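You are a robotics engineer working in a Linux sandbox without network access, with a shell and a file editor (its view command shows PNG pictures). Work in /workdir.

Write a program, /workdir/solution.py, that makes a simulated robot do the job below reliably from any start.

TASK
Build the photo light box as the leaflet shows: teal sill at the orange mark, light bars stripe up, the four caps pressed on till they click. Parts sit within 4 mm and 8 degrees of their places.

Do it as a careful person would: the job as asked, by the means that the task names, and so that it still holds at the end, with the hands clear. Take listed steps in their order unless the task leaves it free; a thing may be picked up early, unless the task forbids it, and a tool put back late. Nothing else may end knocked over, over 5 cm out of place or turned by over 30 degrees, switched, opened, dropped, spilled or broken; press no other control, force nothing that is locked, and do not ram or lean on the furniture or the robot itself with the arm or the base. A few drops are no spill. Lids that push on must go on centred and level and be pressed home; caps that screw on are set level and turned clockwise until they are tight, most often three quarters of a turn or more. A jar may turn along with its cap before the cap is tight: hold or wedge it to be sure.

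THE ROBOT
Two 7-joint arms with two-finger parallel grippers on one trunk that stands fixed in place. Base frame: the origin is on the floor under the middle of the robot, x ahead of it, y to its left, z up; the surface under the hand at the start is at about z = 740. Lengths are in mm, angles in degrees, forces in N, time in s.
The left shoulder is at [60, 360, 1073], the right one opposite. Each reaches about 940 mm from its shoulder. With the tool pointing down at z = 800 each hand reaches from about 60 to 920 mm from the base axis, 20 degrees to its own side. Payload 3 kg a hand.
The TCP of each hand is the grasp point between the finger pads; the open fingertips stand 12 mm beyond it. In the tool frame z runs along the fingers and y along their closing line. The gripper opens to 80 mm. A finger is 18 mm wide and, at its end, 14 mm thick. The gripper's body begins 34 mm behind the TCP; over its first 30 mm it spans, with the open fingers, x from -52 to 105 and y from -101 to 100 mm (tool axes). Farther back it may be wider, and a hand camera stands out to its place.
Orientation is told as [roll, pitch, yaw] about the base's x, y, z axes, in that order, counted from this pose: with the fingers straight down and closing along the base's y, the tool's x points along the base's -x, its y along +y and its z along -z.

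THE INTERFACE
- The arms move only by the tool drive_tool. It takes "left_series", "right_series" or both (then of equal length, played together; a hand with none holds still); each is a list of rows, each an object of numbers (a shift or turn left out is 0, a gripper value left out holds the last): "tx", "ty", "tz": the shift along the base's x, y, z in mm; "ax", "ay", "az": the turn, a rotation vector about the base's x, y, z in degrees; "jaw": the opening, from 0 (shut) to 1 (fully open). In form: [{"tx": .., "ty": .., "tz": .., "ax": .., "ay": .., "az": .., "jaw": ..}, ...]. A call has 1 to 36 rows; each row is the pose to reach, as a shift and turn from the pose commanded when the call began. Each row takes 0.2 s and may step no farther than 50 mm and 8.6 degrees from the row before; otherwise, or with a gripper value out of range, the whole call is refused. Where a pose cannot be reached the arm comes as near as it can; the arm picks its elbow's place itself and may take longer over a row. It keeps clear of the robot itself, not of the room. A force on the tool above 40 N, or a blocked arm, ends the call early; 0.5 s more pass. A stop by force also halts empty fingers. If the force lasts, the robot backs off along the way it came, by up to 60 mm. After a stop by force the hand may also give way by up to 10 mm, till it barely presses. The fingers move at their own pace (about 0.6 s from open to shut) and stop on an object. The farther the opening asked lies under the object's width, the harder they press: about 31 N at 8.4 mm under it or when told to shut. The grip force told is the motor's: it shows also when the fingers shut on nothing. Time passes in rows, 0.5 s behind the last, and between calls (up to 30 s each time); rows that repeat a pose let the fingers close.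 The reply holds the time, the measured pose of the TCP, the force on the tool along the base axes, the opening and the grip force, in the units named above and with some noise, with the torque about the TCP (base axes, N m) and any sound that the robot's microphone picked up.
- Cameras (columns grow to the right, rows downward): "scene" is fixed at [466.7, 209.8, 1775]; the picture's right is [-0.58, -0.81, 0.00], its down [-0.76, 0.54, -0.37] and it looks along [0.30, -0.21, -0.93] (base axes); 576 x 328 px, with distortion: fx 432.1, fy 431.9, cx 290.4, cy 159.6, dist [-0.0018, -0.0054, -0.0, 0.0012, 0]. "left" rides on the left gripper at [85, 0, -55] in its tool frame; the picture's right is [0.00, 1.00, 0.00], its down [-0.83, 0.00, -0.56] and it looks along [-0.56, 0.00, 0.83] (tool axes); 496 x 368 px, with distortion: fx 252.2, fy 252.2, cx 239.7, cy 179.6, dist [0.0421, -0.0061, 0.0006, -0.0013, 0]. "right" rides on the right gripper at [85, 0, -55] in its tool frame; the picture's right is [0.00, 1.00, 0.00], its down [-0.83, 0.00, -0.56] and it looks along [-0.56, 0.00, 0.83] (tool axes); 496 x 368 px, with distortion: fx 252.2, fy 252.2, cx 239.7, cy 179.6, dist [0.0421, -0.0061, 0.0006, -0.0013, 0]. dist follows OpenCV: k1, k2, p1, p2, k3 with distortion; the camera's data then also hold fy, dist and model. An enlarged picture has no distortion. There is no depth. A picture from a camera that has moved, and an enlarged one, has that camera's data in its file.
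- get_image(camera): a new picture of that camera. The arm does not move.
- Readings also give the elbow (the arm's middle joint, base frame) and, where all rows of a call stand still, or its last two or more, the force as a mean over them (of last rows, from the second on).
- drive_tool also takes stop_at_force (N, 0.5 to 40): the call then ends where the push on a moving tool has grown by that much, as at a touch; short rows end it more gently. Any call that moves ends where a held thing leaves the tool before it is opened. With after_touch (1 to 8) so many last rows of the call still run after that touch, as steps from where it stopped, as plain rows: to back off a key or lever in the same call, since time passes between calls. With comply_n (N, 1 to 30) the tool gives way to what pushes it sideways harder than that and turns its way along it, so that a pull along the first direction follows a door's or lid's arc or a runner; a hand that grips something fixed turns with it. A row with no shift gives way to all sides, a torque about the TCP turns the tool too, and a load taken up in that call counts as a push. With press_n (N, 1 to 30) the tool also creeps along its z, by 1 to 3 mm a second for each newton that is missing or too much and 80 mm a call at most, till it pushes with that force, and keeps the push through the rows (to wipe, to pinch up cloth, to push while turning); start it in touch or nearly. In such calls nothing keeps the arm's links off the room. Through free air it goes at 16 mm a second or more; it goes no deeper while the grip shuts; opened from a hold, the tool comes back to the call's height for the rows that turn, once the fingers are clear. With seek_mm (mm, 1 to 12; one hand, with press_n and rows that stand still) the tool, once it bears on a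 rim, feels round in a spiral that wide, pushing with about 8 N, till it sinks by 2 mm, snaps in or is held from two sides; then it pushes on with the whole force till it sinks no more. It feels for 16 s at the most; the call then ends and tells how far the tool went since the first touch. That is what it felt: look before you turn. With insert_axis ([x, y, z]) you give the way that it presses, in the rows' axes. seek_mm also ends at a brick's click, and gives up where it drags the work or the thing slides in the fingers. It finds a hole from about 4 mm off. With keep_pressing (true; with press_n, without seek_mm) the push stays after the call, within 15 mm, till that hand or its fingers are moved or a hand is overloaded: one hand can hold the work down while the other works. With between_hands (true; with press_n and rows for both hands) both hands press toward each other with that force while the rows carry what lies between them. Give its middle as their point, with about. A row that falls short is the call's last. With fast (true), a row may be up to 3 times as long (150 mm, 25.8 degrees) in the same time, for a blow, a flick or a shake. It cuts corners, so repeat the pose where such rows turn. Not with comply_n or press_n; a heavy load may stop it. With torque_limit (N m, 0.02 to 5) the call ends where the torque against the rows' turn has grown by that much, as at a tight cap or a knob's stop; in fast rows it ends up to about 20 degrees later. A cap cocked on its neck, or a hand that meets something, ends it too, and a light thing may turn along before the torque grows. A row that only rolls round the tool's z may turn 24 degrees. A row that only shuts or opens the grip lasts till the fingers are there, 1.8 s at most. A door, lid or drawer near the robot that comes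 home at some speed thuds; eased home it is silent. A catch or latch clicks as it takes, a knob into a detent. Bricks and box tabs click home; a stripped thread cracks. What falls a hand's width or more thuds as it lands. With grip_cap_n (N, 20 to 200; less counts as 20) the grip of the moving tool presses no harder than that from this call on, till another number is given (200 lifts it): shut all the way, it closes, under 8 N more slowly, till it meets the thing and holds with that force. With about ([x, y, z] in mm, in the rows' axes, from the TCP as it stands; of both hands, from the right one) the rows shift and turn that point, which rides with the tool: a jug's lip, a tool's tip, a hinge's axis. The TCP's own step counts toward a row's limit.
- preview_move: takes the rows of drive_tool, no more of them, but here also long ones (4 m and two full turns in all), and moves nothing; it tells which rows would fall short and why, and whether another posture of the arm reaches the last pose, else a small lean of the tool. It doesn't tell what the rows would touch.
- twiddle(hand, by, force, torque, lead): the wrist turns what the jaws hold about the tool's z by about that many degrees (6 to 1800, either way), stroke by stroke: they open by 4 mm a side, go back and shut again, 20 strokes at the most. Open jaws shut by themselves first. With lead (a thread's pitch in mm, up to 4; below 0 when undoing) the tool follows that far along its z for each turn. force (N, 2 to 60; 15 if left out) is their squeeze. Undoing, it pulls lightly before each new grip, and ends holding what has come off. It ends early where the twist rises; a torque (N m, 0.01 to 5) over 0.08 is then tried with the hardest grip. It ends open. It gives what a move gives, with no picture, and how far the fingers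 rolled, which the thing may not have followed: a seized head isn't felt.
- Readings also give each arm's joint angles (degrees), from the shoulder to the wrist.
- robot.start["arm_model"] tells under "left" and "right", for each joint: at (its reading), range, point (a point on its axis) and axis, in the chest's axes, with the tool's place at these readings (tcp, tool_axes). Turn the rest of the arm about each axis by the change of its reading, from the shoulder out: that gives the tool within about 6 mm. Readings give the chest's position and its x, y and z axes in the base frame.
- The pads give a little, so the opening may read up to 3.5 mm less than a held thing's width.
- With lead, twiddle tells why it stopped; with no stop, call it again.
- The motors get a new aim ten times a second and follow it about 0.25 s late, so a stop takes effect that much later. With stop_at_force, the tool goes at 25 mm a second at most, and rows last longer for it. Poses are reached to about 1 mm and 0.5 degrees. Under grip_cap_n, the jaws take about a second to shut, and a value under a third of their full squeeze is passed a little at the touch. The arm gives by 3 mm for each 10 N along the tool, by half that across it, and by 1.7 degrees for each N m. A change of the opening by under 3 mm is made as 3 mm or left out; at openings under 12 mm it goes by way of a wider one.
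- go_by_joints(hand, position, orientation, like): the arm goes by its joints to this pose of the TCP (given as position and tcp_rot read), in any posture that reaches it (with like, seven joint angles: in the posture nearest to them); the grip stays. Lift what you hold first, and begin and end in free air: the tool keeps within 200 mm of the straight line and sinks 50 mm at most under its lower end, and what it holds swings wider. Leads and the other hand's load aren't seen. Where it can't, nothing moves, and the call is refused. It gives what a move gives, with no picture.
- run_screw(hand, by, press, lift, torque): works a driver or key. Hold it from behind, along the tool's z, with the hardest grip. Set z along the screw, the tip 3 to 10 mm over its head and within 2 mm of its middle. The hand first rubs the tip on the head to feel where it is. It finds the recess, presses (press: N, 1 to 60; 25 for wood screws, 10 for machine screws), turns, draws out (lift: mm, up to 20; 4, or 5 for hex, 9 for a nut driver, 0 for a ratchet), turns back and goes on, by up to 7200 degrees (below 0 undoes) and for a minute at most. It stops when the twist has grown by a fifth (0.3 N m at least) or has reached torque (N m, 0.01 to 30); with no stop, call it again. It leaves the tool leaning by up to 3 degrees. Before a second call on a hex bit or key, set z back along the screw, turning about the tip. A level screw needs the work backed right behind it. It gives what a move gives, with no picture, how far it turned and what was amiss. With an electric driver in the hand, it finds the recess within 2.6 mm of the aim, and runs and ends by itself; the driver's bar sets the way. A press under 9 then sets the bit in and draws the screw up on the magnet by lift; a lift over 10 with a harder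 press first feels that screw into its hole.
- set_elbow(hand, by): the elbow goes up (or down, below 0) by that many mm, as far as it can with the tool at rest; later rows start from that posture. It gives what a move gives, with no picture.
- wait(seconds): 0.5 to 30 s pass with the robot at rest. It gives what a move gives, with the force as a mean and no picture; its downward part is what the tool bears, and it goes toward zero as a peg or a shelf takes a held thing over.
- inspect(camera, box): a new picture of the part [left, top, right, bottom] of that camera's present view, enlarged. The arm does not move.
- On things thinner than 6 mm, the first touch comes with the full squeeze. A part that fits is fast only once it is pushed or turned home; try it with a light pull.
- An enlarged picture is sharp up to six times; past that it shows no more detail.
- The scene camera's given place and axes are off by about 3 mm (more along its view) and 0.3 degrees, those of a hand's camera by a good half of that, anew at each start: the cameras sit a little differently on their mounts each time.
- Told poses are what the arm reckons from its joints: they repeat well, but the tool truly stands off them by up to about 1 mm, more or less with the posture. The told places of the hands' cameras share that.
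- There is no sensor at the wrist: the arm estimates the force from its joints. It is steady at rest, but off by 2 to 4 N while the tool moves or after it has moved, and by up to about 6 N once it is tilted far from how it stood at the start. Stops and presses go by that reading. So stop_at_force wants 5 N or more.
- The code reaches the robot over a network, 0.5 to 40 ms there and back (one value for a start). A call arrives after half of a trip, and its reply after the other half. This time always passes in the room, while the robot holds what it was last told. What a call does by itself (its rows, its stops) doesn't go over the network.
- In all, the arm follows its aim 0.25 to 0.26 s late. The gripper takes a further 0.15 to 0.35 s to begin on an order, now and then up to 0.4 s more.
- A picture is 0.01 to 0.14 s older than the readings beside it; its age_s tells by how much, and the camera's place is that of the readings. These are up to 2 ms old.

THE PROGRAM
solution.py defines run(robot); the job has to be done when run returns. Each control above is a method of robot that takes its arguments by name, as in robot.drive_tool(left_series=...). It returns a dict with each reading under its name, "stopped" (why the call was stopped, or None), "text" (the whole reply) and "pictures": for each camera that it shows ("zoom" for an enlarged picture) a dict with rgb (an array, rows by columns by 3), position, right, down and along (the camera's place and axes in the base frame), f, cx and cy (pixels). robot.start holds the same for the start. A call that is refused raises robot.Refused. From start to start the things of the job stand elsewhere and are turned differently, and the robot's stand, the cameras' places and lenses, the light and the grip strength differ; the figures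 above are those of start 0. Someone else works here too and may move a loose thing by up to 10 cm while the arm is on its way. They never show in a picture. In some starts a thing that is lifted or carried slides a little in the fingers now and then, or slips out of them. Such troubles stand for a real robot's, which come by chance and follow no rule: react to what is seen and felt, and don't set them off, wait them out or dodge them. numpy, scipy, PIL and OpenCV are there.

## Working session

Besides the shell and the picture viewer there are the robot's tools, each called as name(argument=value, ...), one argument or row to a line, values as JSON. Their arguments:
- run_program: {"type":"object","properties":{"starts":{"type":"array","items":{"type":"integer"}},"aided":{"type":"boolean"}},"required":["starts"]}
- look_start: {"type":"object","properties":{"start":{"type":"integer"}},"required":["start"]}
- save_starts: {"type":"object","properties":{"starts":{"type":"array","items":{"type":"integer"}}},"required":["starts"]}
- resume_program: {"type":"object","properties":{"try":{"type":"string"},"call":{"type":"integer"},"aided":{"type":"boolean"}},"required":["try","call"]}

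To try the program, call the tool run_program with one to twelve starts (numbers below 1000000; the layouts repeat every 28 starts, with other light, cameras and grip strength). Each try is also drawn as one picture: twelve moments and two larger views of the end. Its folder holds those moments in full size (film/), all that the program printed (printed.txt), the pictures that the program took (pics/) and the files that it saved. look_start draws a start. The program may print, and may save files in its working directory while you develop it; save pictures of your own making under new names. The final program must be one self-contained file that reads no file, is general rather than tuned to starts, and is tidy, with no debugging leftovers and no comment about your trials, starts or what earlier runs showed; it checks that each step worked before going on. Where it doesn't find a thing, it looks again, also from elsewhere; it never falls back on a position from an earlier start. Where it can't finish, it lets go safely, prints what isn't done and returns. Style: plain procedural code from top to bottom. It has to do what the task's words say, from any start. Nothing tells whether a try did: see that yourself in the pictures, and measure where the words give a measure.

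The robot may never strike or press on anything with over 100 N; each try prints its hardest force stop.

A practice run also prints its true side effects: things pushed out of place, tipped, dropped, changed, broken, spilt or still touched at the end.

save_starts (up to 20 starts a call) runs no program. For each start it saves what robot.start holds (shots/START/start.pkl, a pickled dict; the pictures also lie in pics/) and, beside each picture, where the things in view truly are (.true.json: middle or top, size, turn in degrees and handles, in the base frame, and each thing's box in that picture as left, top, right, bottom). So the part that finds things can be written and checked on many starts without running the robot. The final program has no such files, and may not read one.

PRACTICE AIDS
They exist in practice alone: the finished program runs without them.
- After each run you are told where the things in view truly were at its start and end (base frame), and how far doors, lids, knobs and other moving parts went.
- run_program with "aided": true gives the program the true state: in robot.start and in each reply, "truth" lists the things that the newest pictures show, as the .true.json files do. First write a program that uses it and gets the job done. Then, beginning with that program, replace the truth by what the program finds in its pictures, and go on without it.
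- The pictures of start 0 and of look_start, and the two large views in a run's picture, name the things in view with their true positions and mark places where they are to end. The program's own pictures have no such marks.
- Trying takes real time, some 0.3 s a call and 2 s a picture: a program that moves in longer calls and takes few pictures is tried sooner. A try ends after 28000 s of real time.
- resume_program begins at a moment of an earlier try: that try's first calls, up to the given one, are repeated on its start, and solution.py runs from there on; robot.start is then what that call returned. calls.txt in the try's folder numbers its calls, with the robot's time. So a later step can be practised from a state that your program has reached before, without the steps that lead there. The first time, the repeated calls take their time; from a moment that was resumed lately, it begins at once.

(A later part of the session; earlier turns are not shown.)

View /tmp/m.jpg

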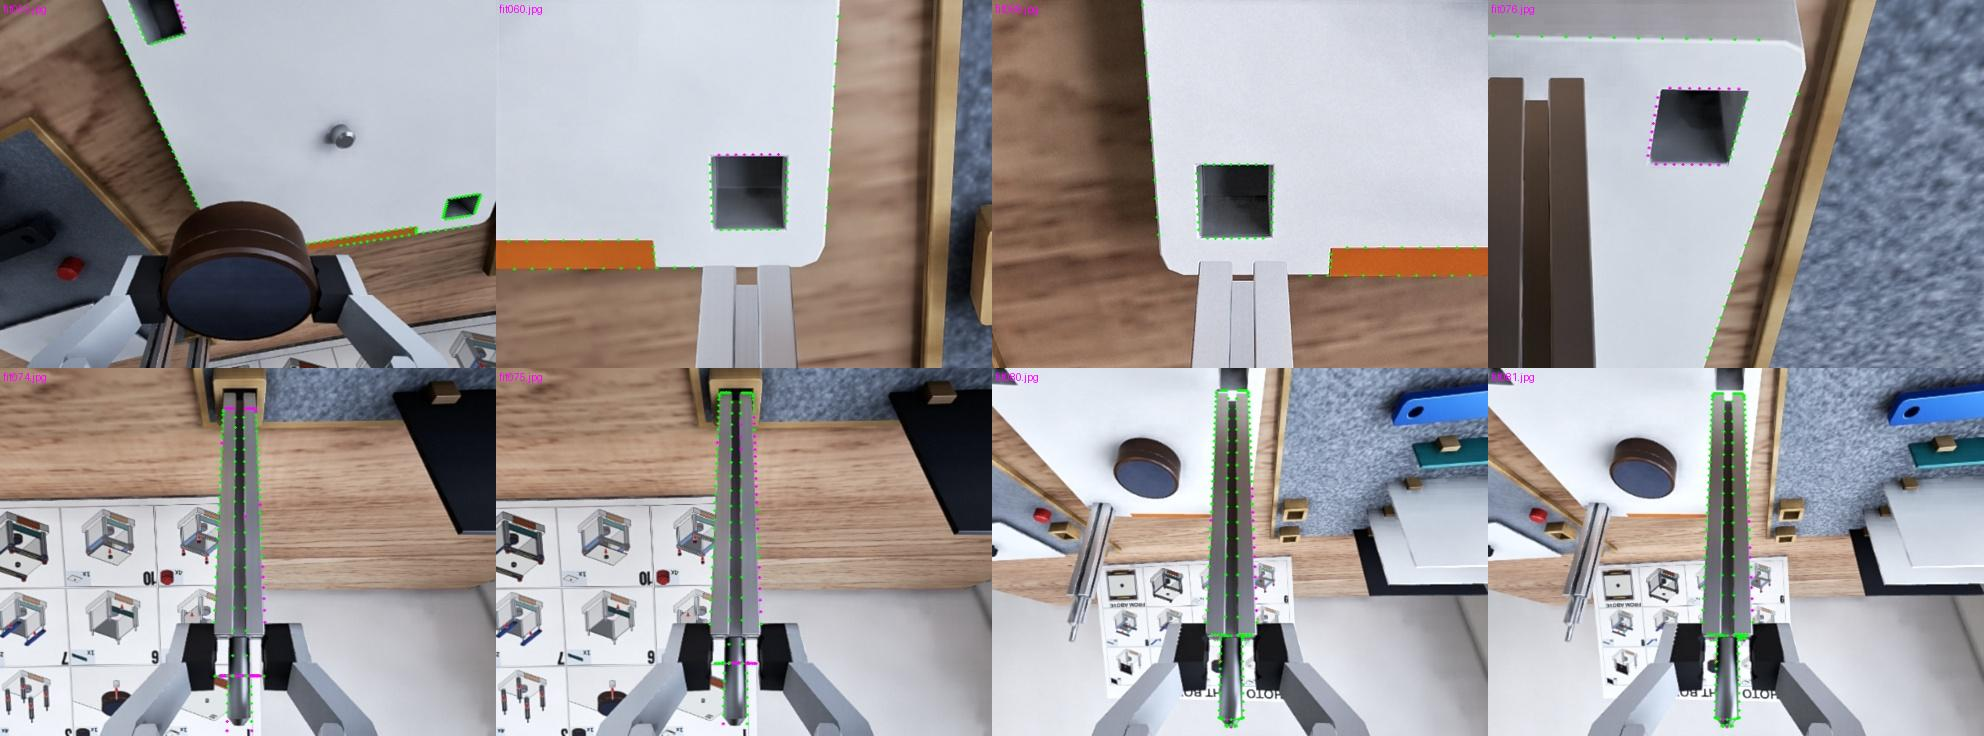

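```bash
cd /workdir && ls && wc -l src/*.py dev/*.py && cat src/a_geom.py src/b_parts.py
```

```text
dev
m.png
m0.png
m1.png
m2.png
pics
runs
shots
solution.py
src
start0
  109 src/a_geom.py
  143 src/b_parts.py
  139 src/c_fit.py
  238 src/d_arm.py
  298 src/e_look.py
   94 src/f_plan.py
  252 src/g_build.py
   13 src/h_run.py
   34 dev/bias.py
   50 dev/bundle.py
   33 dev/errs.py
   46 dev/hooks.py
   33 dev/mini.py
   11 dev/mont.py
   57 dev/plan_test.py
   31 dev/recal.py
   22 dev/rim.py
   46 dev/shape.py
   22 dev/t1.py
   25 dev/t2.py
   23 dev/t3.py
   24 dev/t4.py
   25 dev/t5.py
   54 dev/t6.py
    8 dev/t7.py
   19 dev/topview.py
   44 dev/vis0.py
    7 dev/x1.py
   14 dev/x2.py
   11 dev/x3.py
    6 dev/x4.py
   48 dev/x5.py
 1979 total
from types import SimpleNamespace

import cv2
import numpy as np
from scipy.optimize import least_squares
from scipy.spatial.transform import Rotation

# ---------------------------------------------------------------- poses and solids
# A pose is a 4 x 4 matrix. A solid is (pose of its middle, half sizes, whether it is round).

UP = np.array([0.0, 0.0, 1.0])


def pose(place=(0, 0, 0), turn=(0, 0, 0)):
    T = np.eye(4)
    T[:3, :3] = cv2.Rodrigues(np.radians(np.array(turn, float)))[0]
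    T[:3, 3] = place
    return T


def flat(place, yaw=0.0):
    return pose(place, (0, 0, yaw))


def raised(T, height):
    return pose(height * UP) @ T


def inv(T):
    return np.linalg.inv(T)


def put(T, points):
    return np.asarray(points, float) @ T[:3, :3].T + T[:3, 3]


def turn_of(T):
    return Rotation.from_matrix(T[:3, :3]).as_rotvec(degrees=True)


def yaw_of(T):
    return np.degrees(np.arctan2(T[1, 0], T[0, 0]))


def norm(v):
    return np.linalg.norm(v, axis=-1)


def unit(v):
    return v / np.maximum(norm(v), 1e-9)[..., None]


def dot(a, b):
    return (a * b).sum(-1, keepdims=True)


def wrap(angle):
    return (angle + 180) % 360 - 180


def block(x, y, z):
    """A box from its three ranges; a single number stands for a range about zero."""
    ends = np.array([(-r, r) if np.isscalar(r) else sorted(r) for r in (x, y, z)], float)
    return pose(ends.mean(1)), (ends[:, 1] - ends[:, 0]) / 2, False


def drum(radius, z):
    return block(radius, radius, z)[:2] + (True,)


def moved(T, solids):
    return [(T @ at, half, is_round) for at, half, is_round in solids]


def gaps(poses, halves, solids):
    """For each set of boxes (poses: sets x boxes x 4 x 4), its least gap to the solids, up to 30 mm."""
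    least = np.full(len(poses), 30.0)
    if not solids:
        return least
    others, sizes = np.array([s[0] for s in solids]), np.array([s[1] for s in solids])
    extent = np.einsum("pbij,bj->pbi", np.abs(poses[..., :3, :3]), halves)[:, :, None]
    extent = extent + np.einsum("sij,sj->si", np.abs(others[:, :3, :3]), sizes)
    apart = poses[:, :, None, :3, 3] - others[:, :3, 3]
    p, b, s = np.nonzero((np.abs(apart) - extent).max(-1) < 30)
    mine, theirs = poses[p, b, :3, :3].transpose(0, 2, 1), others[s, :3, :3].transpose(0, 2, 1)
    axes = np.concatenate([mine, theirs, np.cross(mine[:, :, None], theirs[:, None]).reshape(-1, 9, 3)], 1)
    axes = axes / np.maximum(norm(axes), 1e-3)[..., None]
    gap = np.abs(axes @ apart[p, b, s][..., None]) - np.abs(axes @ mine.transpose(0, 2, 1)) @ halves[b][..., None]
    gap -= np.abs(axes @ theirs.transpose(0, 2, 1)) @ sizes[s][..., None]
    np.minimum.at(least, p, gap[..., 0].max(1, initial=-99))
    return least


def hidden(eye, points, solids, grow):
    """Which of the points lie behind one of the solids, grown by that much."""
    out = np.zeros(len(points), bool)
    for at, half, is_round in solids:
        start = (eye - at[:3, 3]) @ at[:3, :3]
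        way = (points - eye) @ at[:3, :3] + 1e-9
        ends = np.stack([(-half - grow - start) / way, (half + grow - start) / way])
        enter, leave = ends.min(0).max(1), ends.max(0).min(1)
        if is_round:
            a, b = (way[:, :2] ** 2).sum(1), way[:, :2] @ start[:2]
            root = np.sqrt(np.maximum(b * b - a * (start[:2] @ start[:2] - (half[0] + grow) ** 2), 0))
            enter, leave = np.maximum(enter, (-b - root) / a), np.minimum(leave, (-b + root) / a)
        out |= np.maximum(enter, 0) < np.minimum(leave, 1)
    return out


# ---------------------------------------------------------------- the kit
# Each part has its origin in the middle of its underside, z up and x along its length. An outline gives,
# for an eye in that frame, rows of (edge point, edge direction) and the solids that may hide them.

TABLE = 740.0
FELT = TABLE + 8
DECK = 32.0             # the top of the base
PITCH = 75.0            # from the middle of the base to a socket, along each side
SHOULDER = 131.7        # the length of a post without its pin
POST_LENGTH = 159.0
SOCKET_DEPTH = 26.0
POST_TOP = DECK - SOCKET_DEPTH + SHOULDER
SIGNS = (-1, 1)


def line(a, b, count):
    a, b = np.array(a, float), np.array(b, float)
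    return np.c_[a + (b - a) * (np.arange(count)[:, None] + 0.5) / count, np.tile(unit(b - a), (count, 1))]


def rectangle(x, y, z, counts, trim, middle=(0, 0)):
    rows = np.vstack([line((trim - x, s * y, z), (x - trim, s * y, z), counts[0]) for s in SIGNS]
                     + [line((s * x, trim - y, z), (s * x, y - trim, z), counts[1]) for s in SIGNS])
    return rows + np.r_[middle, 0, 0, 0, 0]


def ring(radius, z, count, x=0.0):
    t = np.arange(count) * 2 * np.pi / count
    return np.c_[x + radius * np.cos(t), radius * np.sin(t), np.full(count, z), -np.sin(t), np.cos(t), 0 * t]


def flanks(radius, z, count, eye):
    """The two lines along which the eye sees an upright cylinder end."""
    angles = np.arctan2(eye[1], eye[0]) + np.arccos(radius / max(norm(eye[:2]), radius)) * np.array(SIGNS)
    return np.vstack([line((x, y, z[0]), (x, y, z[1]), count)
                      for x, y in zip(radius * np.cos(angles), radius * np.sin(angles))])


def all_round(rows):
    return np.vstack([np.c_[put(T, rows[:, :3]), put(T, rows[:, 3:])]
                      for T in (flat((0, 0, 0), yaw) for yaw in (0, 90, 180, 270))])


def fixed(rows, solids=()):
    return lambda eye: (np.vstack(rows), solids)


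BASE_EDGES = [all_round(rectangle(9.5, 9.5, DECK, (8, 8), 1.2, (PITCH, PITCH))),
              rectangle(95, 95, DECK, (36, 36), 9), line((-87.1, -48, DECK), (-87.1, 48, DECK), 20),
              *(line((-93.5, s * 49.75, DECK), (-88, s * 49.75, DECK), 3) for s in SIGNS)]
POST_EDGES = all_round(np.vstack(
    [line((9, 9, 3), (9, 9, SHOULDER - 2), 30), line((4.5, -1.8, SHOULDER), (4.5, 1.8, SHOULDER), 3)]
    + [rows for s in SIGNS for rows in (line((9, s * 2.3, 3), (9, s * 2.3, SHOULDER - 2), 16),
                                        line((9, s * 2.8, SHOULDER), (9, s * 8.5, SHOULDER), 5),
                                        line((5, s * 2.3, SHOULDER), (8.5, s * 2.3, SHOULDER), 3),
                                        line((9, s * 2.8, 0), (9, s * 8.5, 0), 6))]))
POST_BODY = [block((i * 2.3, i * 9), (j * 2.3, j * 9), (0, SHOULDER)) for i in SIGNS for j in SIGNS] + [
    block(4.5, 4.5, (0, SHOULDER)), drum(4, (SHOULDER, POST_LENGTH - 2.3))]


def post_outline(eye):
    return np.vstack([POST_EDGES, ring(1.75, POST_LENGTH, 8), ring(4, POST_LENGTH - 2.3, 20),
                      flanks(4, (SHOULDER + 2, POST_LENGTH - 3), 9, eye)]), POST_BODY


def round_outline(radius, top_radius, foot, rim, top):
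    return lambda eye: (np.vstack([ring(top_radius, top, 36), ring(radius, rim, 36), ring(radius, foot, 36),
                                   flanks(radius, (foot + 1, rim - 1), 6, eye)]), [drum(radius, (foot, rim))])


def slab_outline(height):
    return fixed([rectangle(69.45, 1.5, z, (24, 10), 0.4) for z in (0, height)]
                 + [line((i * 69.45, j * 1.5, 1), (i * 69.45, j * 1.5, height - 1), 14) for i in SIGNS for j in SIGNS],
                 [block(69.45, 1.5, (0, height))])


def beam_outline(height, *more):
    return fixed([rectangle(87, 11, height, (36, 8), 4), ring(4.7, height, 20, PITCH),
                  ring(4.7, height, 20, -PITCH), *more])


def plinth_outline(eye):
    return np.vstack([ring(24, 22, 48), ring(26, 22, 48), ring(27, 0, 48), flanks(27, (1, 20), 6, eye)]), [drum(26.8, (0, 21))]


def roof_outline(eye):
    rows, knob = round_outline(11, 9.1, 14, 23.7, 26)(eye)
    return np.vstack([rectangle(84, 62, 8, (30, 24), 2), rows[36:]]), knob


def kind(outline, solids, width, grip_height, turns, rest, tips):
    """width and grip_height: where the pads take it; turns: how many turns about z look alike;
    rest: its height on the tray; tips: its points that have to meet something."""
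    return SimpleNamespace(outline=outline, solids=solids, width=width, grip_height=grip_height, turns=turns,
                           rest=rest, tips=np.array(tips, float))


MIDDLE, ENDS, HOLES = [(0, 0, 0)], [(-69.5, 0, 0), (69.5, 0, 0)], [(-PITCH, 0, 0), (PITCH, 0, 0)]
KINDS = dict(
    base=kind(fixed(BASE_EDGES), [block(95, 95, (0, DECK)), drum(5, (DECK, 44))], 10, 42, 1, TABLE, MIDDLE),
    plinth=kind(plinth_outline, [drum(27, (0, 22))], 54, 15, 24, FELT, MIDDLE),
    post=kind(post_outline, [block(9, 9, (0, SHOULDER)), drum(4, (SHOULDER, POST_LENGTH))], 18, 125, 4, FELT, MIDDLE),
    backdrop=kind(slab_outline(105), [block(69.5, 1.5, (0, 105))], 3, 95, 2, FELT, ENDS),
    diffuser=kind(slab_outline(105), [block(69.5, 1.5, (0, 105))], 3, 95, 2, FELT, ENDS),
    sill=kind(slab_outline(28), [block(69.5, 1.5, (0, 28))], 3, 19, 2, FELT, ENDS),
    rail=kind(beam_outline(8), [block(87, 11, (0, 8))], 22, 4, 2, FELT + 8, HOLES),
    bar=kind(beam_outline(10, rectangle(40.1, 3, 10, (16, 4), 0.7)), [block(87, 11, (0, 10))], 22, 5, 2,
             FELT + 8, HOLES),
    cap=kind(round_outline(9, 7, 0.2, 12, 14), [drum(9, (0, 14))], 18, 10, 24, FELT, MIDDLE),
    roof=kind(roof_outline, [block(84, 62, (5, 8)), drum(11, (8, 26))], 22, 20, 2, FELT,
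              [(-84, 0, 0), (84, 0, 0)]))
SLABS = ("backdrop", "diffuser", "sill")
BEAMS = ("rail", "bar")

# The two trays, each named for the parts in its first two rests. x runs from the first rest to the back.
TRAYS = dict(
    rail=dict(x=(-20, 290), y=(-173, 107),
              holds=[("rail", 0, 0), ("rail", 52, 0), ("sill", 100.4, 21), ("diffuser", 150.4, 21),
                     ("diffuser", 205.4, 21), ("backdrop", 260.4, 21), ("post", 190, -146), ("post", 260, -146)]),
    bar=dict(x=(-20, 290), y=(-140, 140), holds=[("bar", 0, 0), ("bar", 52, 0), ("post", 190, 112), ("post", 260, 112)]))


def holder_solids(name):
    if name == "post":
        return [block(15, 15, (0, 17))]
    if name in SLABS:
        return [block((s * 38, s * 53), 8, (0, 11)) for s in SIGNS]
    return [block((s * 38, s * 54), 10, (0, 8)) for s in SIGNS]


# The leaflet's steps: each kind of part and its places. The base's x runs from the orange mark to the back.
CORNERS = [(i * PITCH, j * PITCH) for i in SIGNS for j in SIGNS]
STEPS = [("plinth", [flat((0, 0, DECK))]),
         ("post", [flat((x, y, DECK - SOCKET_DEPTH)) for x, y in CORNERS]),
         ("backdrop", [flat((PITCH, 0, DECK), 90)]),
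         ("diffuser", [flat((0, s * PITCH, DECK)) for s in SIGNS]),
         ("sill", [flat((-PITCH, 0, DECK), 90)]),
         ("rail", [flat((0, s * PITCH, POST_TOP)) for s in SIGNS]),
         ("bar", [flat((s * PITCH, 0, POST_TOP + 8), 90) for s in SIGNS]),
         ("cap", [flat((x, y, POST_TOP + 18)) for x, y in CORNERS]),
         ("roof", [flat((0, 0, POST_TOP + 3), 90)])]
```

```bash
cd /workdir && cat src/c_fit.py src/d_arm.py
```

```text
# ---------------------------------------------------------------- fitting edges to pictures

def project(view, points):
    q = (np.asarray(points, float) - view["eye"][:3, 3]) @ view["eye"][:3, :3]
    depth = np.maximum(q[..., 2], 1e-3)
    x, y = np.clip(q[..., 0] / depth, -3, 3), np.clip(q[..., 1] / depth, -3, 3)
    if view["dist"] is not None:
        k1, k2, p1, p2, k3 = view["dist"]
        r = np.minimum(x * x + y * y, 2)
        s = 1 + r * (k1 + r * (k2 + r * k3))
        x, y = x * s + 2 * p1 * x * y + p2 * (r + 2 * x * x), y * s + p1 * (r + 2 * y * y) + 2 * p2 * x * y
    return np.stack([x * view["f"] + view["cx"], y * view["f"] + view["cy"]], -1)


def inside(view, pixels, border):
    size = np.array(view["image"].shape[1::-1])
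    return ((pixels > border) & (pixels < size - 1 - border)).all(-1)


def sample(image, pixels):
    pixels = pixels.astype(np.float32)
    return cv2.remap(image, pixels[..., 0], pixels[..., 1], cv2.INTER_LINEAR, borderMode=cv2.BORDER_REPLICATE)


def slopes(view, blur):
    """The picture's colour gradients along its rows and columns at that scale."""
    blur = round(float(np.clip(blur, 0.7, 5)) * 2 + 0.01) / 2
    if blur not in view:
        image = cv2.GaussianBlur(view["image"], (0, 0), blur)
        view[blur] = [cv2.Sobel(image, cv2.CV_32F, a, 1 - a, ksize=1) * (blur + 0.5) for a in (1, 0)]
    return view[blur]


def edge_strength(view, blur, pixels, across):
    """The step in colour at these pixels, taken across each point's edge."""
    gx, gy = slopes(view, blur)
    return norm(sample(gx, pixels) * across[:, None, None, 0] + sample(gy, pixels) * across[:, None, None, 1])


def edge_points(view, outline, T, cover):
    """The visible points of an outline: their pixels, normals and motion with the pose."""
    eye = view["eye"][:3, 3]
    rows, own = outline(put(inv(T), eye))
    world = put(T, rows[:, :3])
    pixels = project(view, world)
    keep = inside(view, pixels, 4)
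    keep[keep] = ~(hidden(eye, world[keep], moved(T, own), -0.2) | hidden(eye, world[keep], cover, 0.8))
    rows, pixels = rows[keep], pixels[keep]
    along = project(view, put(T, rows[:, :3] + 0.01 * rows[:, 3:])) - pixels
    along /= np.maximum(norm(along), 1e-9)[:, None]
    motion = np.stack([project(view, put(T @ pose(d[:3], d[3:]), rows[:, :3])) - pixels
                       for d in 0.01 * np.eye(6)], -1) * 100
    scale = view["f"] / np.median(norm(world[keep] - eye)) if keep.any() else 1.0
    return dict(view=view, rows=rows, pixels=pixels, along=along, across=along[:, ::-1] * (-1, 1), motion=motion, scale=scale)


def nearest_edges(points, reach):
    """For each point, how far across its edge the picture's edge lies, and how clear that is."""
    reach = max(reach * points["scale"], 2.0)
    steps = np.arange(-np.ceil(reach) - 1, np.ceil(reach) + 1.1, 0.5)
    line = points["pixels"][:, None] + steps[None, :, None] * points["across"][:, None]
    stride = max(0.4 * points["scale"], 1.0) * points["along"][:, None]
    strength = sum(edge_strength(points["view"], 0.12 * points["scale"], line + k * stride, points["across"])
                   for k in (-1, 0, 1)) / 3
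    before, middle, after = strength[:, :-2], strength[:, 1:-1], strength[:, 2:]
    merit = np.sqrt(middle) * ((middle >= before) & (middle > after)) / (1 + (steps[1:-1] / reach) ** 2)
    pick = np.arange(len(merit)), merit.argmax(1)
    bend = np.minimum(before[pick] - 2 * middle[pick] + after[pick], -1e-6)
    offset = steps[1:-1][pick[1]] + 0.25 * np.clip((before[pick] - after[pick]) / bend, -1, 1)
    return offset, np.clip((middle[pick] - 6) / 24, 0, 1) * (merit[pick] > 0)


def refine(views, outline, guess, spread, cover, change, reaches):
    """Improves a change of pose by robust least squares; also gives the share of edges that agree."""
    support = weight = 0.0
    for reach in reaches:
        normal = np.diag(1 / np.maximum(spread, 1e-4) ** 2)
        pull = -normal @ change
        support = weight = count = 0.0
        for view in views:
            points = edge_points(view, outline, guess @ pose(change[:3], change[3:]), cover)
            if not len(points["pixels"]):
                continue
            offset, clear = nearest_edges(points, reach)
            slope = np.einsum("ni,nij->nj", points["across"], points["motion"])
            noise = max(0.5, 0.12 * points["scale"])
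            w = clear / (1 + (offset / max(noise, 0.35 * reach * points["scale"])) ** 2) / (2.5 * noise) ** 2
            normal += slope.T @ (slope * w[:, None])
            pull += slope.T @ (offset * w)
            weight += (clear * np.exp(-0.5 * (offset / (1.8 * noise)) ** 2)).sum()
            count += len(offset)
        change = change + np.linalg.solve(normal, pull)
        support = weight / max(count, 12)
    return change, support, np.sqrt(np.diag(np.linalg.inv(normal)))


def about(outline, pivot):
    """The same outline, told in a frame that stands at the pivot."""
    back = inv(pivot)

    def turned(eye):
        rows, solids = outline(put(pivot, eye))
        return np.c_[put(back, rows[:, :3]), rows[:, 3:] @ back[:3, :3].T], moved(back, solids)
    return turned


def fit(views, outline, guess, spread, cover=(), search=None, pivot=np.eye(4)):
    """The pose near a guess at which an outline matches the pictures best.

    spread: how far the guess may be off (mm and degrees, in the pivot's axes); search: the same for a wider,
    coarse search that comes first. Gives the pose, the share of edges that agree and the doubt left.
    """
    spread, outline, guess = np.array(spread, float), about(outline, pivot), guess @ pivot
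    starts = [np.zeros(6)]
    if search is not None:
        search = np.array(search, float)
        sets = [p for p in (edge_points(v, outline, guess, cover) for v in views) if len(p["pixels"])]
        random = np.random.default_rng(0)
        tries, size = random.uniform(-1, 1, (3000, 6)) * search, search / 8
        for blur in (0.7, 0.4, 0.25):
            score = np.zeros(len(tries))
            for p in sets:
                some = slice(None, None, len(p["pixels"]) // 120 + 1)
                pixels = p["pixels"][some, None] + np.einsum("nij,kj->nki", p["motion"][some], tries)
                strength = edge_strength(p["view"], blur * p["scale"], pixels, p["across"][some])
                score += (strength / (strength + 40)).sum(0) * some.step
            starts = []
            for candidate in tries[np.argsort(-score)[:400]]:
                if len(starts) < 5 and all((np.abs(candidate - s) > search / 6).any() for s in starts):
                    starts.append(candidate)
            tries = np.repeat(starts, 200, 0) + random.normal(size=(200 * len(starts), 6)) * size
            size = size / 2.5
        spread = np.maximum(spread, search)
    results = [refine(views, outline, guess, spread, cover, s, (1.2, 0.8, 0.6)) for s in starts]
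    change = max(results, key=lambda r: r[1])[0]
    change, support, doubt = refine(views, outline, guess, spread, cover, change, (0.5, 0.4, 0.4))
    return guess @ pose(change[:3], change[3:]) @ inv(pivot), support, doubt


# ---------------------------------------------------------------- the arms

HANDS = ("left", "right")
SIDE = dict(left=1, right=-1)
DOWN = pose(turn=(0, 180, 0))           # the tool pointing down, its camera on the -x side
PAD = 3.2                               # the middle of the pads lies so far beyond the TCP
STRETCH_LIMIT = 712.0                   # from shoulder to wrist
TWIST_LIMIT = 158.0                     # the last joint, from the middle of its range
PALM = [block(23, 103, (-34, -60)), block(32, 103, (-60, -104)), block((-53, -30), 16, (-44, -84)),
        (pose((94, 0, -67), (0, -34, 0)), np.array([13.0, 14, 13]), False),
        (pose((56, 0, -84), (0, -22, 0)), np.array([32.0, 7, 6]), False),
        block(45, 45, (-104, -255)), block(28, 92, (-104, -160))]

S = SimpleNamespace()                   # what is known of the robot and the things in this run


class Trouble(Exception):
    """A step did not work out."""


def act(name, **arguments):
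    reply = getattr(S.robot, name)(**arguments)
    if "left_position" in reply:
        S.now = reply
    return reply


def tool(hand):
    T = pose(S.now[hand + "_position"])
    T[:3, :3] = Rotation.from_euler("xyz", S.now[hand + "_tcp_rot"], degrees=True).as_matrix()
    return T @ DOWN


def opening(hand):
    return S.now[hand + "_grip_width"]


def finger_solids(width):
    return [solid for s in SIGNS for solid in (
        block(9.5, (s * (width / 2 - 1), s * (width / 2 + 14.5)), (-6, 12)),
        block(11, (s * (width / 2 + 5), s * (width / 2 + 21)), (-6, -16)),
        block(11, (s * (width / 2 + 8), s * (width / 2 + 27)), (-16, -34)))]


def posture(hand, tools):
    """For tool poses, with the elbow up: the arm's stretch, the last joint's twist, the wrist and the forearm."""
    z = tools[:, :3, 2]
    hub = tools[:, :3, 3] - 207 * z - S.shoulder[hand]
    forearm = unit(hub)
    for _ in range(3):
        outward = unit(forearm - dot(forearm, z) * z)
        wrist = hub - 88 * outward
        span, way = norm(wrist), unit(wrist)
        dip = np.arccos(np.clip((393 ** 2 + span ** 2 - 327 ** 2) / (786 * span), -1, 1))[:, None] + 0.21
        forearm = np.cos(dip) * way + np.sin(dip) * unit(way[:, 2:] * way - UP)
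    x = tools[:, :3, 0]
    twist = np.degrees(np.arctan2(dot(np.cross(outward, x), z), -dot(outward, x)))[:, 0]
    return span, wrap(twist + 45 * SIDE[hand]), wrist + S.shoulder[hand], way


def arm_boxes(hand, tools, solids):
    """The boxes of the solids that ride on the tool, and of the wrist and forearm, at these tool poses."""
    _, _, wrist, way = posture(hand, tools)
    link = np.tile(np.eye(4), (len(tools), 1, 1))
    along = unit(way - 0.2 * UP)
    across = unit(np.cross(UP, along))
    link[:, :3] = np.stack([along, across, np.cross(along, across), wrist - 90 * along], -1)
    poses = np.concatenate([tools[:, None] @ np.array([s[0] for s in solids]), link[:, None]], 1)
    return poses, np.array([s[1] for s in solids] + [(155, 75, 58)])


def part_solids(leave_out=()):
    return [solid for part in S.parts if not any(part is other for other in leave_out) and part is not S.held
            for solid in moved(part.at, KINDS[part.kind].solids)]


def carried():
    return moved(S.held.in_hand, KINDS[S.held.kind].solids) if S.held else []


def clearance(hand, tools, width, load=(), leave_out=()):
    """How far the arm and its load stay from everything else at each of these tool poses."""
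    other = HANDS[hand == "left"]
    poses, halves = arm_boxes(other, tool(other)[None], PALM)
    room = S.furniture + part_solids(leave_out)
    if other == S.busy:
        poses, halves = arm_boxes(other, parking(other)[None], PALM)
    room = room + [(at, half + 15, False) for at, half in zip(poses[0], halves)]
    return gaps(*arm_boxes(hand, np.array(tools), PALM + finger_solids(width) + list(load)), room)


def in_reach(hand, tools, spare=0.0):
    span, twist, _, _ = posture(hand, np.array(tools))
    return (span < STRETCH_LIMIT - spare) & (np.abs(twist) < TWIST_LIMIT - spare)


def drawn_in(hand, T):
    """The pose, shifted toward the shoulder as far as it takes to be well in reach."""
    inward = pose(4 * unit((S.shoulder[hand] - T[:3, 3]) * (1, 1, 0)))
    while posture(hand, T[None])[0][0] > STRETCH_LIMIT - 8:
        T = inward @ T
    return T


def coordinates(hand, T):
    """Place, tilt and yaw of a tool pose; the yaw is counted the way that the wrist can turn."""
    axis = np.cross(-UP, T[:3, 2])
    tilt = unit(axis) * np.degrees(np.arctan2(norm(axis), -T[2, 2]))
    _, twist, _, way = posture(hand, T[None])
    about = np.degrees(np.arctan2(way[0, 1], way[0, 0])) + twist[0] - 45 * SIDE[hand]
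    return np.r_[T[:3, 3], tilt[:2], about + wrap(yaw_of(pose(turn=-tilt) @ T @ DOWN) - about)]


def between(hand, start, end, step, eased=True):
    """Tool poses from start to end, at most step mm apart."""
    a, b = coordinates(hand, start), coordinates(hand, end)
    rows = max(norm(b[:3] - a[:3]) / step, (norm(b[3:5] - a[3:5]) + abs(b[5] - a[5])) / min(8, step), 0.5)
    count = int(np.ceil(rows * 1.3 if eased else rows))
    t = np.arange(1, count + 1) / count
    t = t - 0.045 * np.sin(2 * np.pi * t) if eased else t
    return [pose(c[:3], (c[3], c[4], 0)) @ flat((0, 0, 0), c[5]) @ DOWN for c in a + t[:, None] * (b - a)]


def drive(hand, poses, **options):
    """Takes the tool through the poses; tells why it stopped early, if it did."""
    start = tool(hand)
    for first in range(0, len(poses), 36):
        rows = [dict(zip(("tx", "ty", "tz", "ax", "ay", "az"),
                         map(float, np.r_[T[:3, 3] - start[:3, 3], turn_of(T @ inv(start))])))
                for T in poses[first:first + 36]]
        reply = act("drive_tool", **{hand + "_series": rows}, **options)
        S.heard += reply["text"]
        if reply["stopped"]:
            return reply["stopped"]
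        start = poses[first:first + 36][-1]
    return None


def shift(hand, by, step, **options):
    start = tool(hand)
    return drive(hand, between(hand, start, pose(by) @ start, step, eased=False), **options)


def rest():
    act("wait", seconds=0.5)


def set_opening(hand, width):
    act("drive_tool", **{hand + "_series": [dict(jaw=float(np.clip(width / 80, 0, 1)))] * 2})


def holding(hand, extra=0.0):
    slack = 1.5 if S.held.kind in SLABS else 3.5
    return -slack < opening(hand) - KINDS[S.held.kind].width + 0.5 < slack + extra


def follow(hand, stops, step):
    """Moves through free air by way of these poses."""
    poses = [tool(hand)]
    for stop in stops:
        poses += between(hand, poses[-1], stop, step) + [stop]
    stopped = drive(hand, poses[1:])
    if stopped:
        raise Trouble(f"the {hand} arm was stopped: {stopped}")
    if norm(tool(hand)[:3, 3] - stops[-1][:3, 3]) > 12 or norm(turn_of(inv(stops[-1]) @ tool(hand))) > 4:
        raise Trouble(f"the {hand} arm fell short")


def route(hand, goal):
    """The poses by way of which the hand gets to the goal with room to spare."""
    start, width, load = tool(hand), opening(hand), carried()
    ends = clearance(hand, [start, goal], width, load)
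    options = [[goal]]
    for height in np.arange(max(start[2, 3], goal[2, 3]), 1200, 30):
        over = [drawn_in(hand, raised(T, height - T[2, 3])) for T in (start, goal)]
        options.append([over[0], over[1], goal])
    best, least = None, -np.inf
    for stops in options:
        poses = [start]
        for stop in stops:
            poses += between(hand, poses[-1], stop, 12, eased=False)
        poses = np.array(poses)
        wanted = np.full(len(poses), 22.0)
        for end, gap in zip((start, goal), ends):
            aside = norm(poses[:, :2, 3] - end[:2, 3]) + 2 * norm(poses[:, :3, 0] - end[:3, 0]) * 50
            wanted = np.minimum(wanted, gap - 1.5 + 0.25 * aside)
        spare = (clearance(hand, poses, width, load) - wanted).min()
        spare = min(spare, STRETCH_LIMIT + 4 - posture(hand, poses[1:])[0].max())
        if spare > least:
            best, least = stops, spare
        if spare >= 0:
            break
    if least < -12:
        raise Trouble(f"the {hand} hand has no free way")
    return best


def parking(hand):
    return flat(S.shoulder[hand], 15 * SIDE[hand]) @ pose((590, 0, 0)) @ DOWN


def twisted(hand):
    return abs(S.now[hand + "_joint angles"][2]) > 25


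def park():
    """Takes the hand that worked last out of the way, and sets its arm upright again."""
    hand = S.busy
    if hand:
        follow(hand, route(hand, parking(hand)), 42)
        if twisted(hand):
            act("go_by_joints", hand=hand, position=[float(v) for v in parking(hand)[:3, 3]],
                orientation=[0, 0, 15 * SIDE[hand]], like=[-15, 12, 0, 105, 0, 62, 0])
        S.busy = None


def travel(hand, goal):
    if S.busy != hand:
        park()
    S.busy = hand
    follow(hand, route(hand, goal), 30 if S.held else 42)


def align(hand, goal, points, tolerance):
    """Creeps up on a tool pose till these points of the tool are level with their places to the tolerance."""
    for attempt in range(10):
        now = tool(hand)
        error = put(goal, points) - put(now, points)
        turn = turn_of(goal @ inv(now))
        if norm(error[:, :2]).max() < tolerance * (1 + attempt / 8) and abs(error[:, 2].mean()) < 1 and norm(turn) < 0.7:
            return
        middle = put(now, points).mean(0)
        turn = turn * (1 if norm(turn) > 0.45 else UP * (len(points) > 1))
        step = pose(middle + error.mean(0), turn) @ pose(-middle) @ now
        if drive(hand, between(hand, now, step, 10, eased=False) + [step]):
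            raise Trouble(f"the {hand} arm was stopped while lining up")
```

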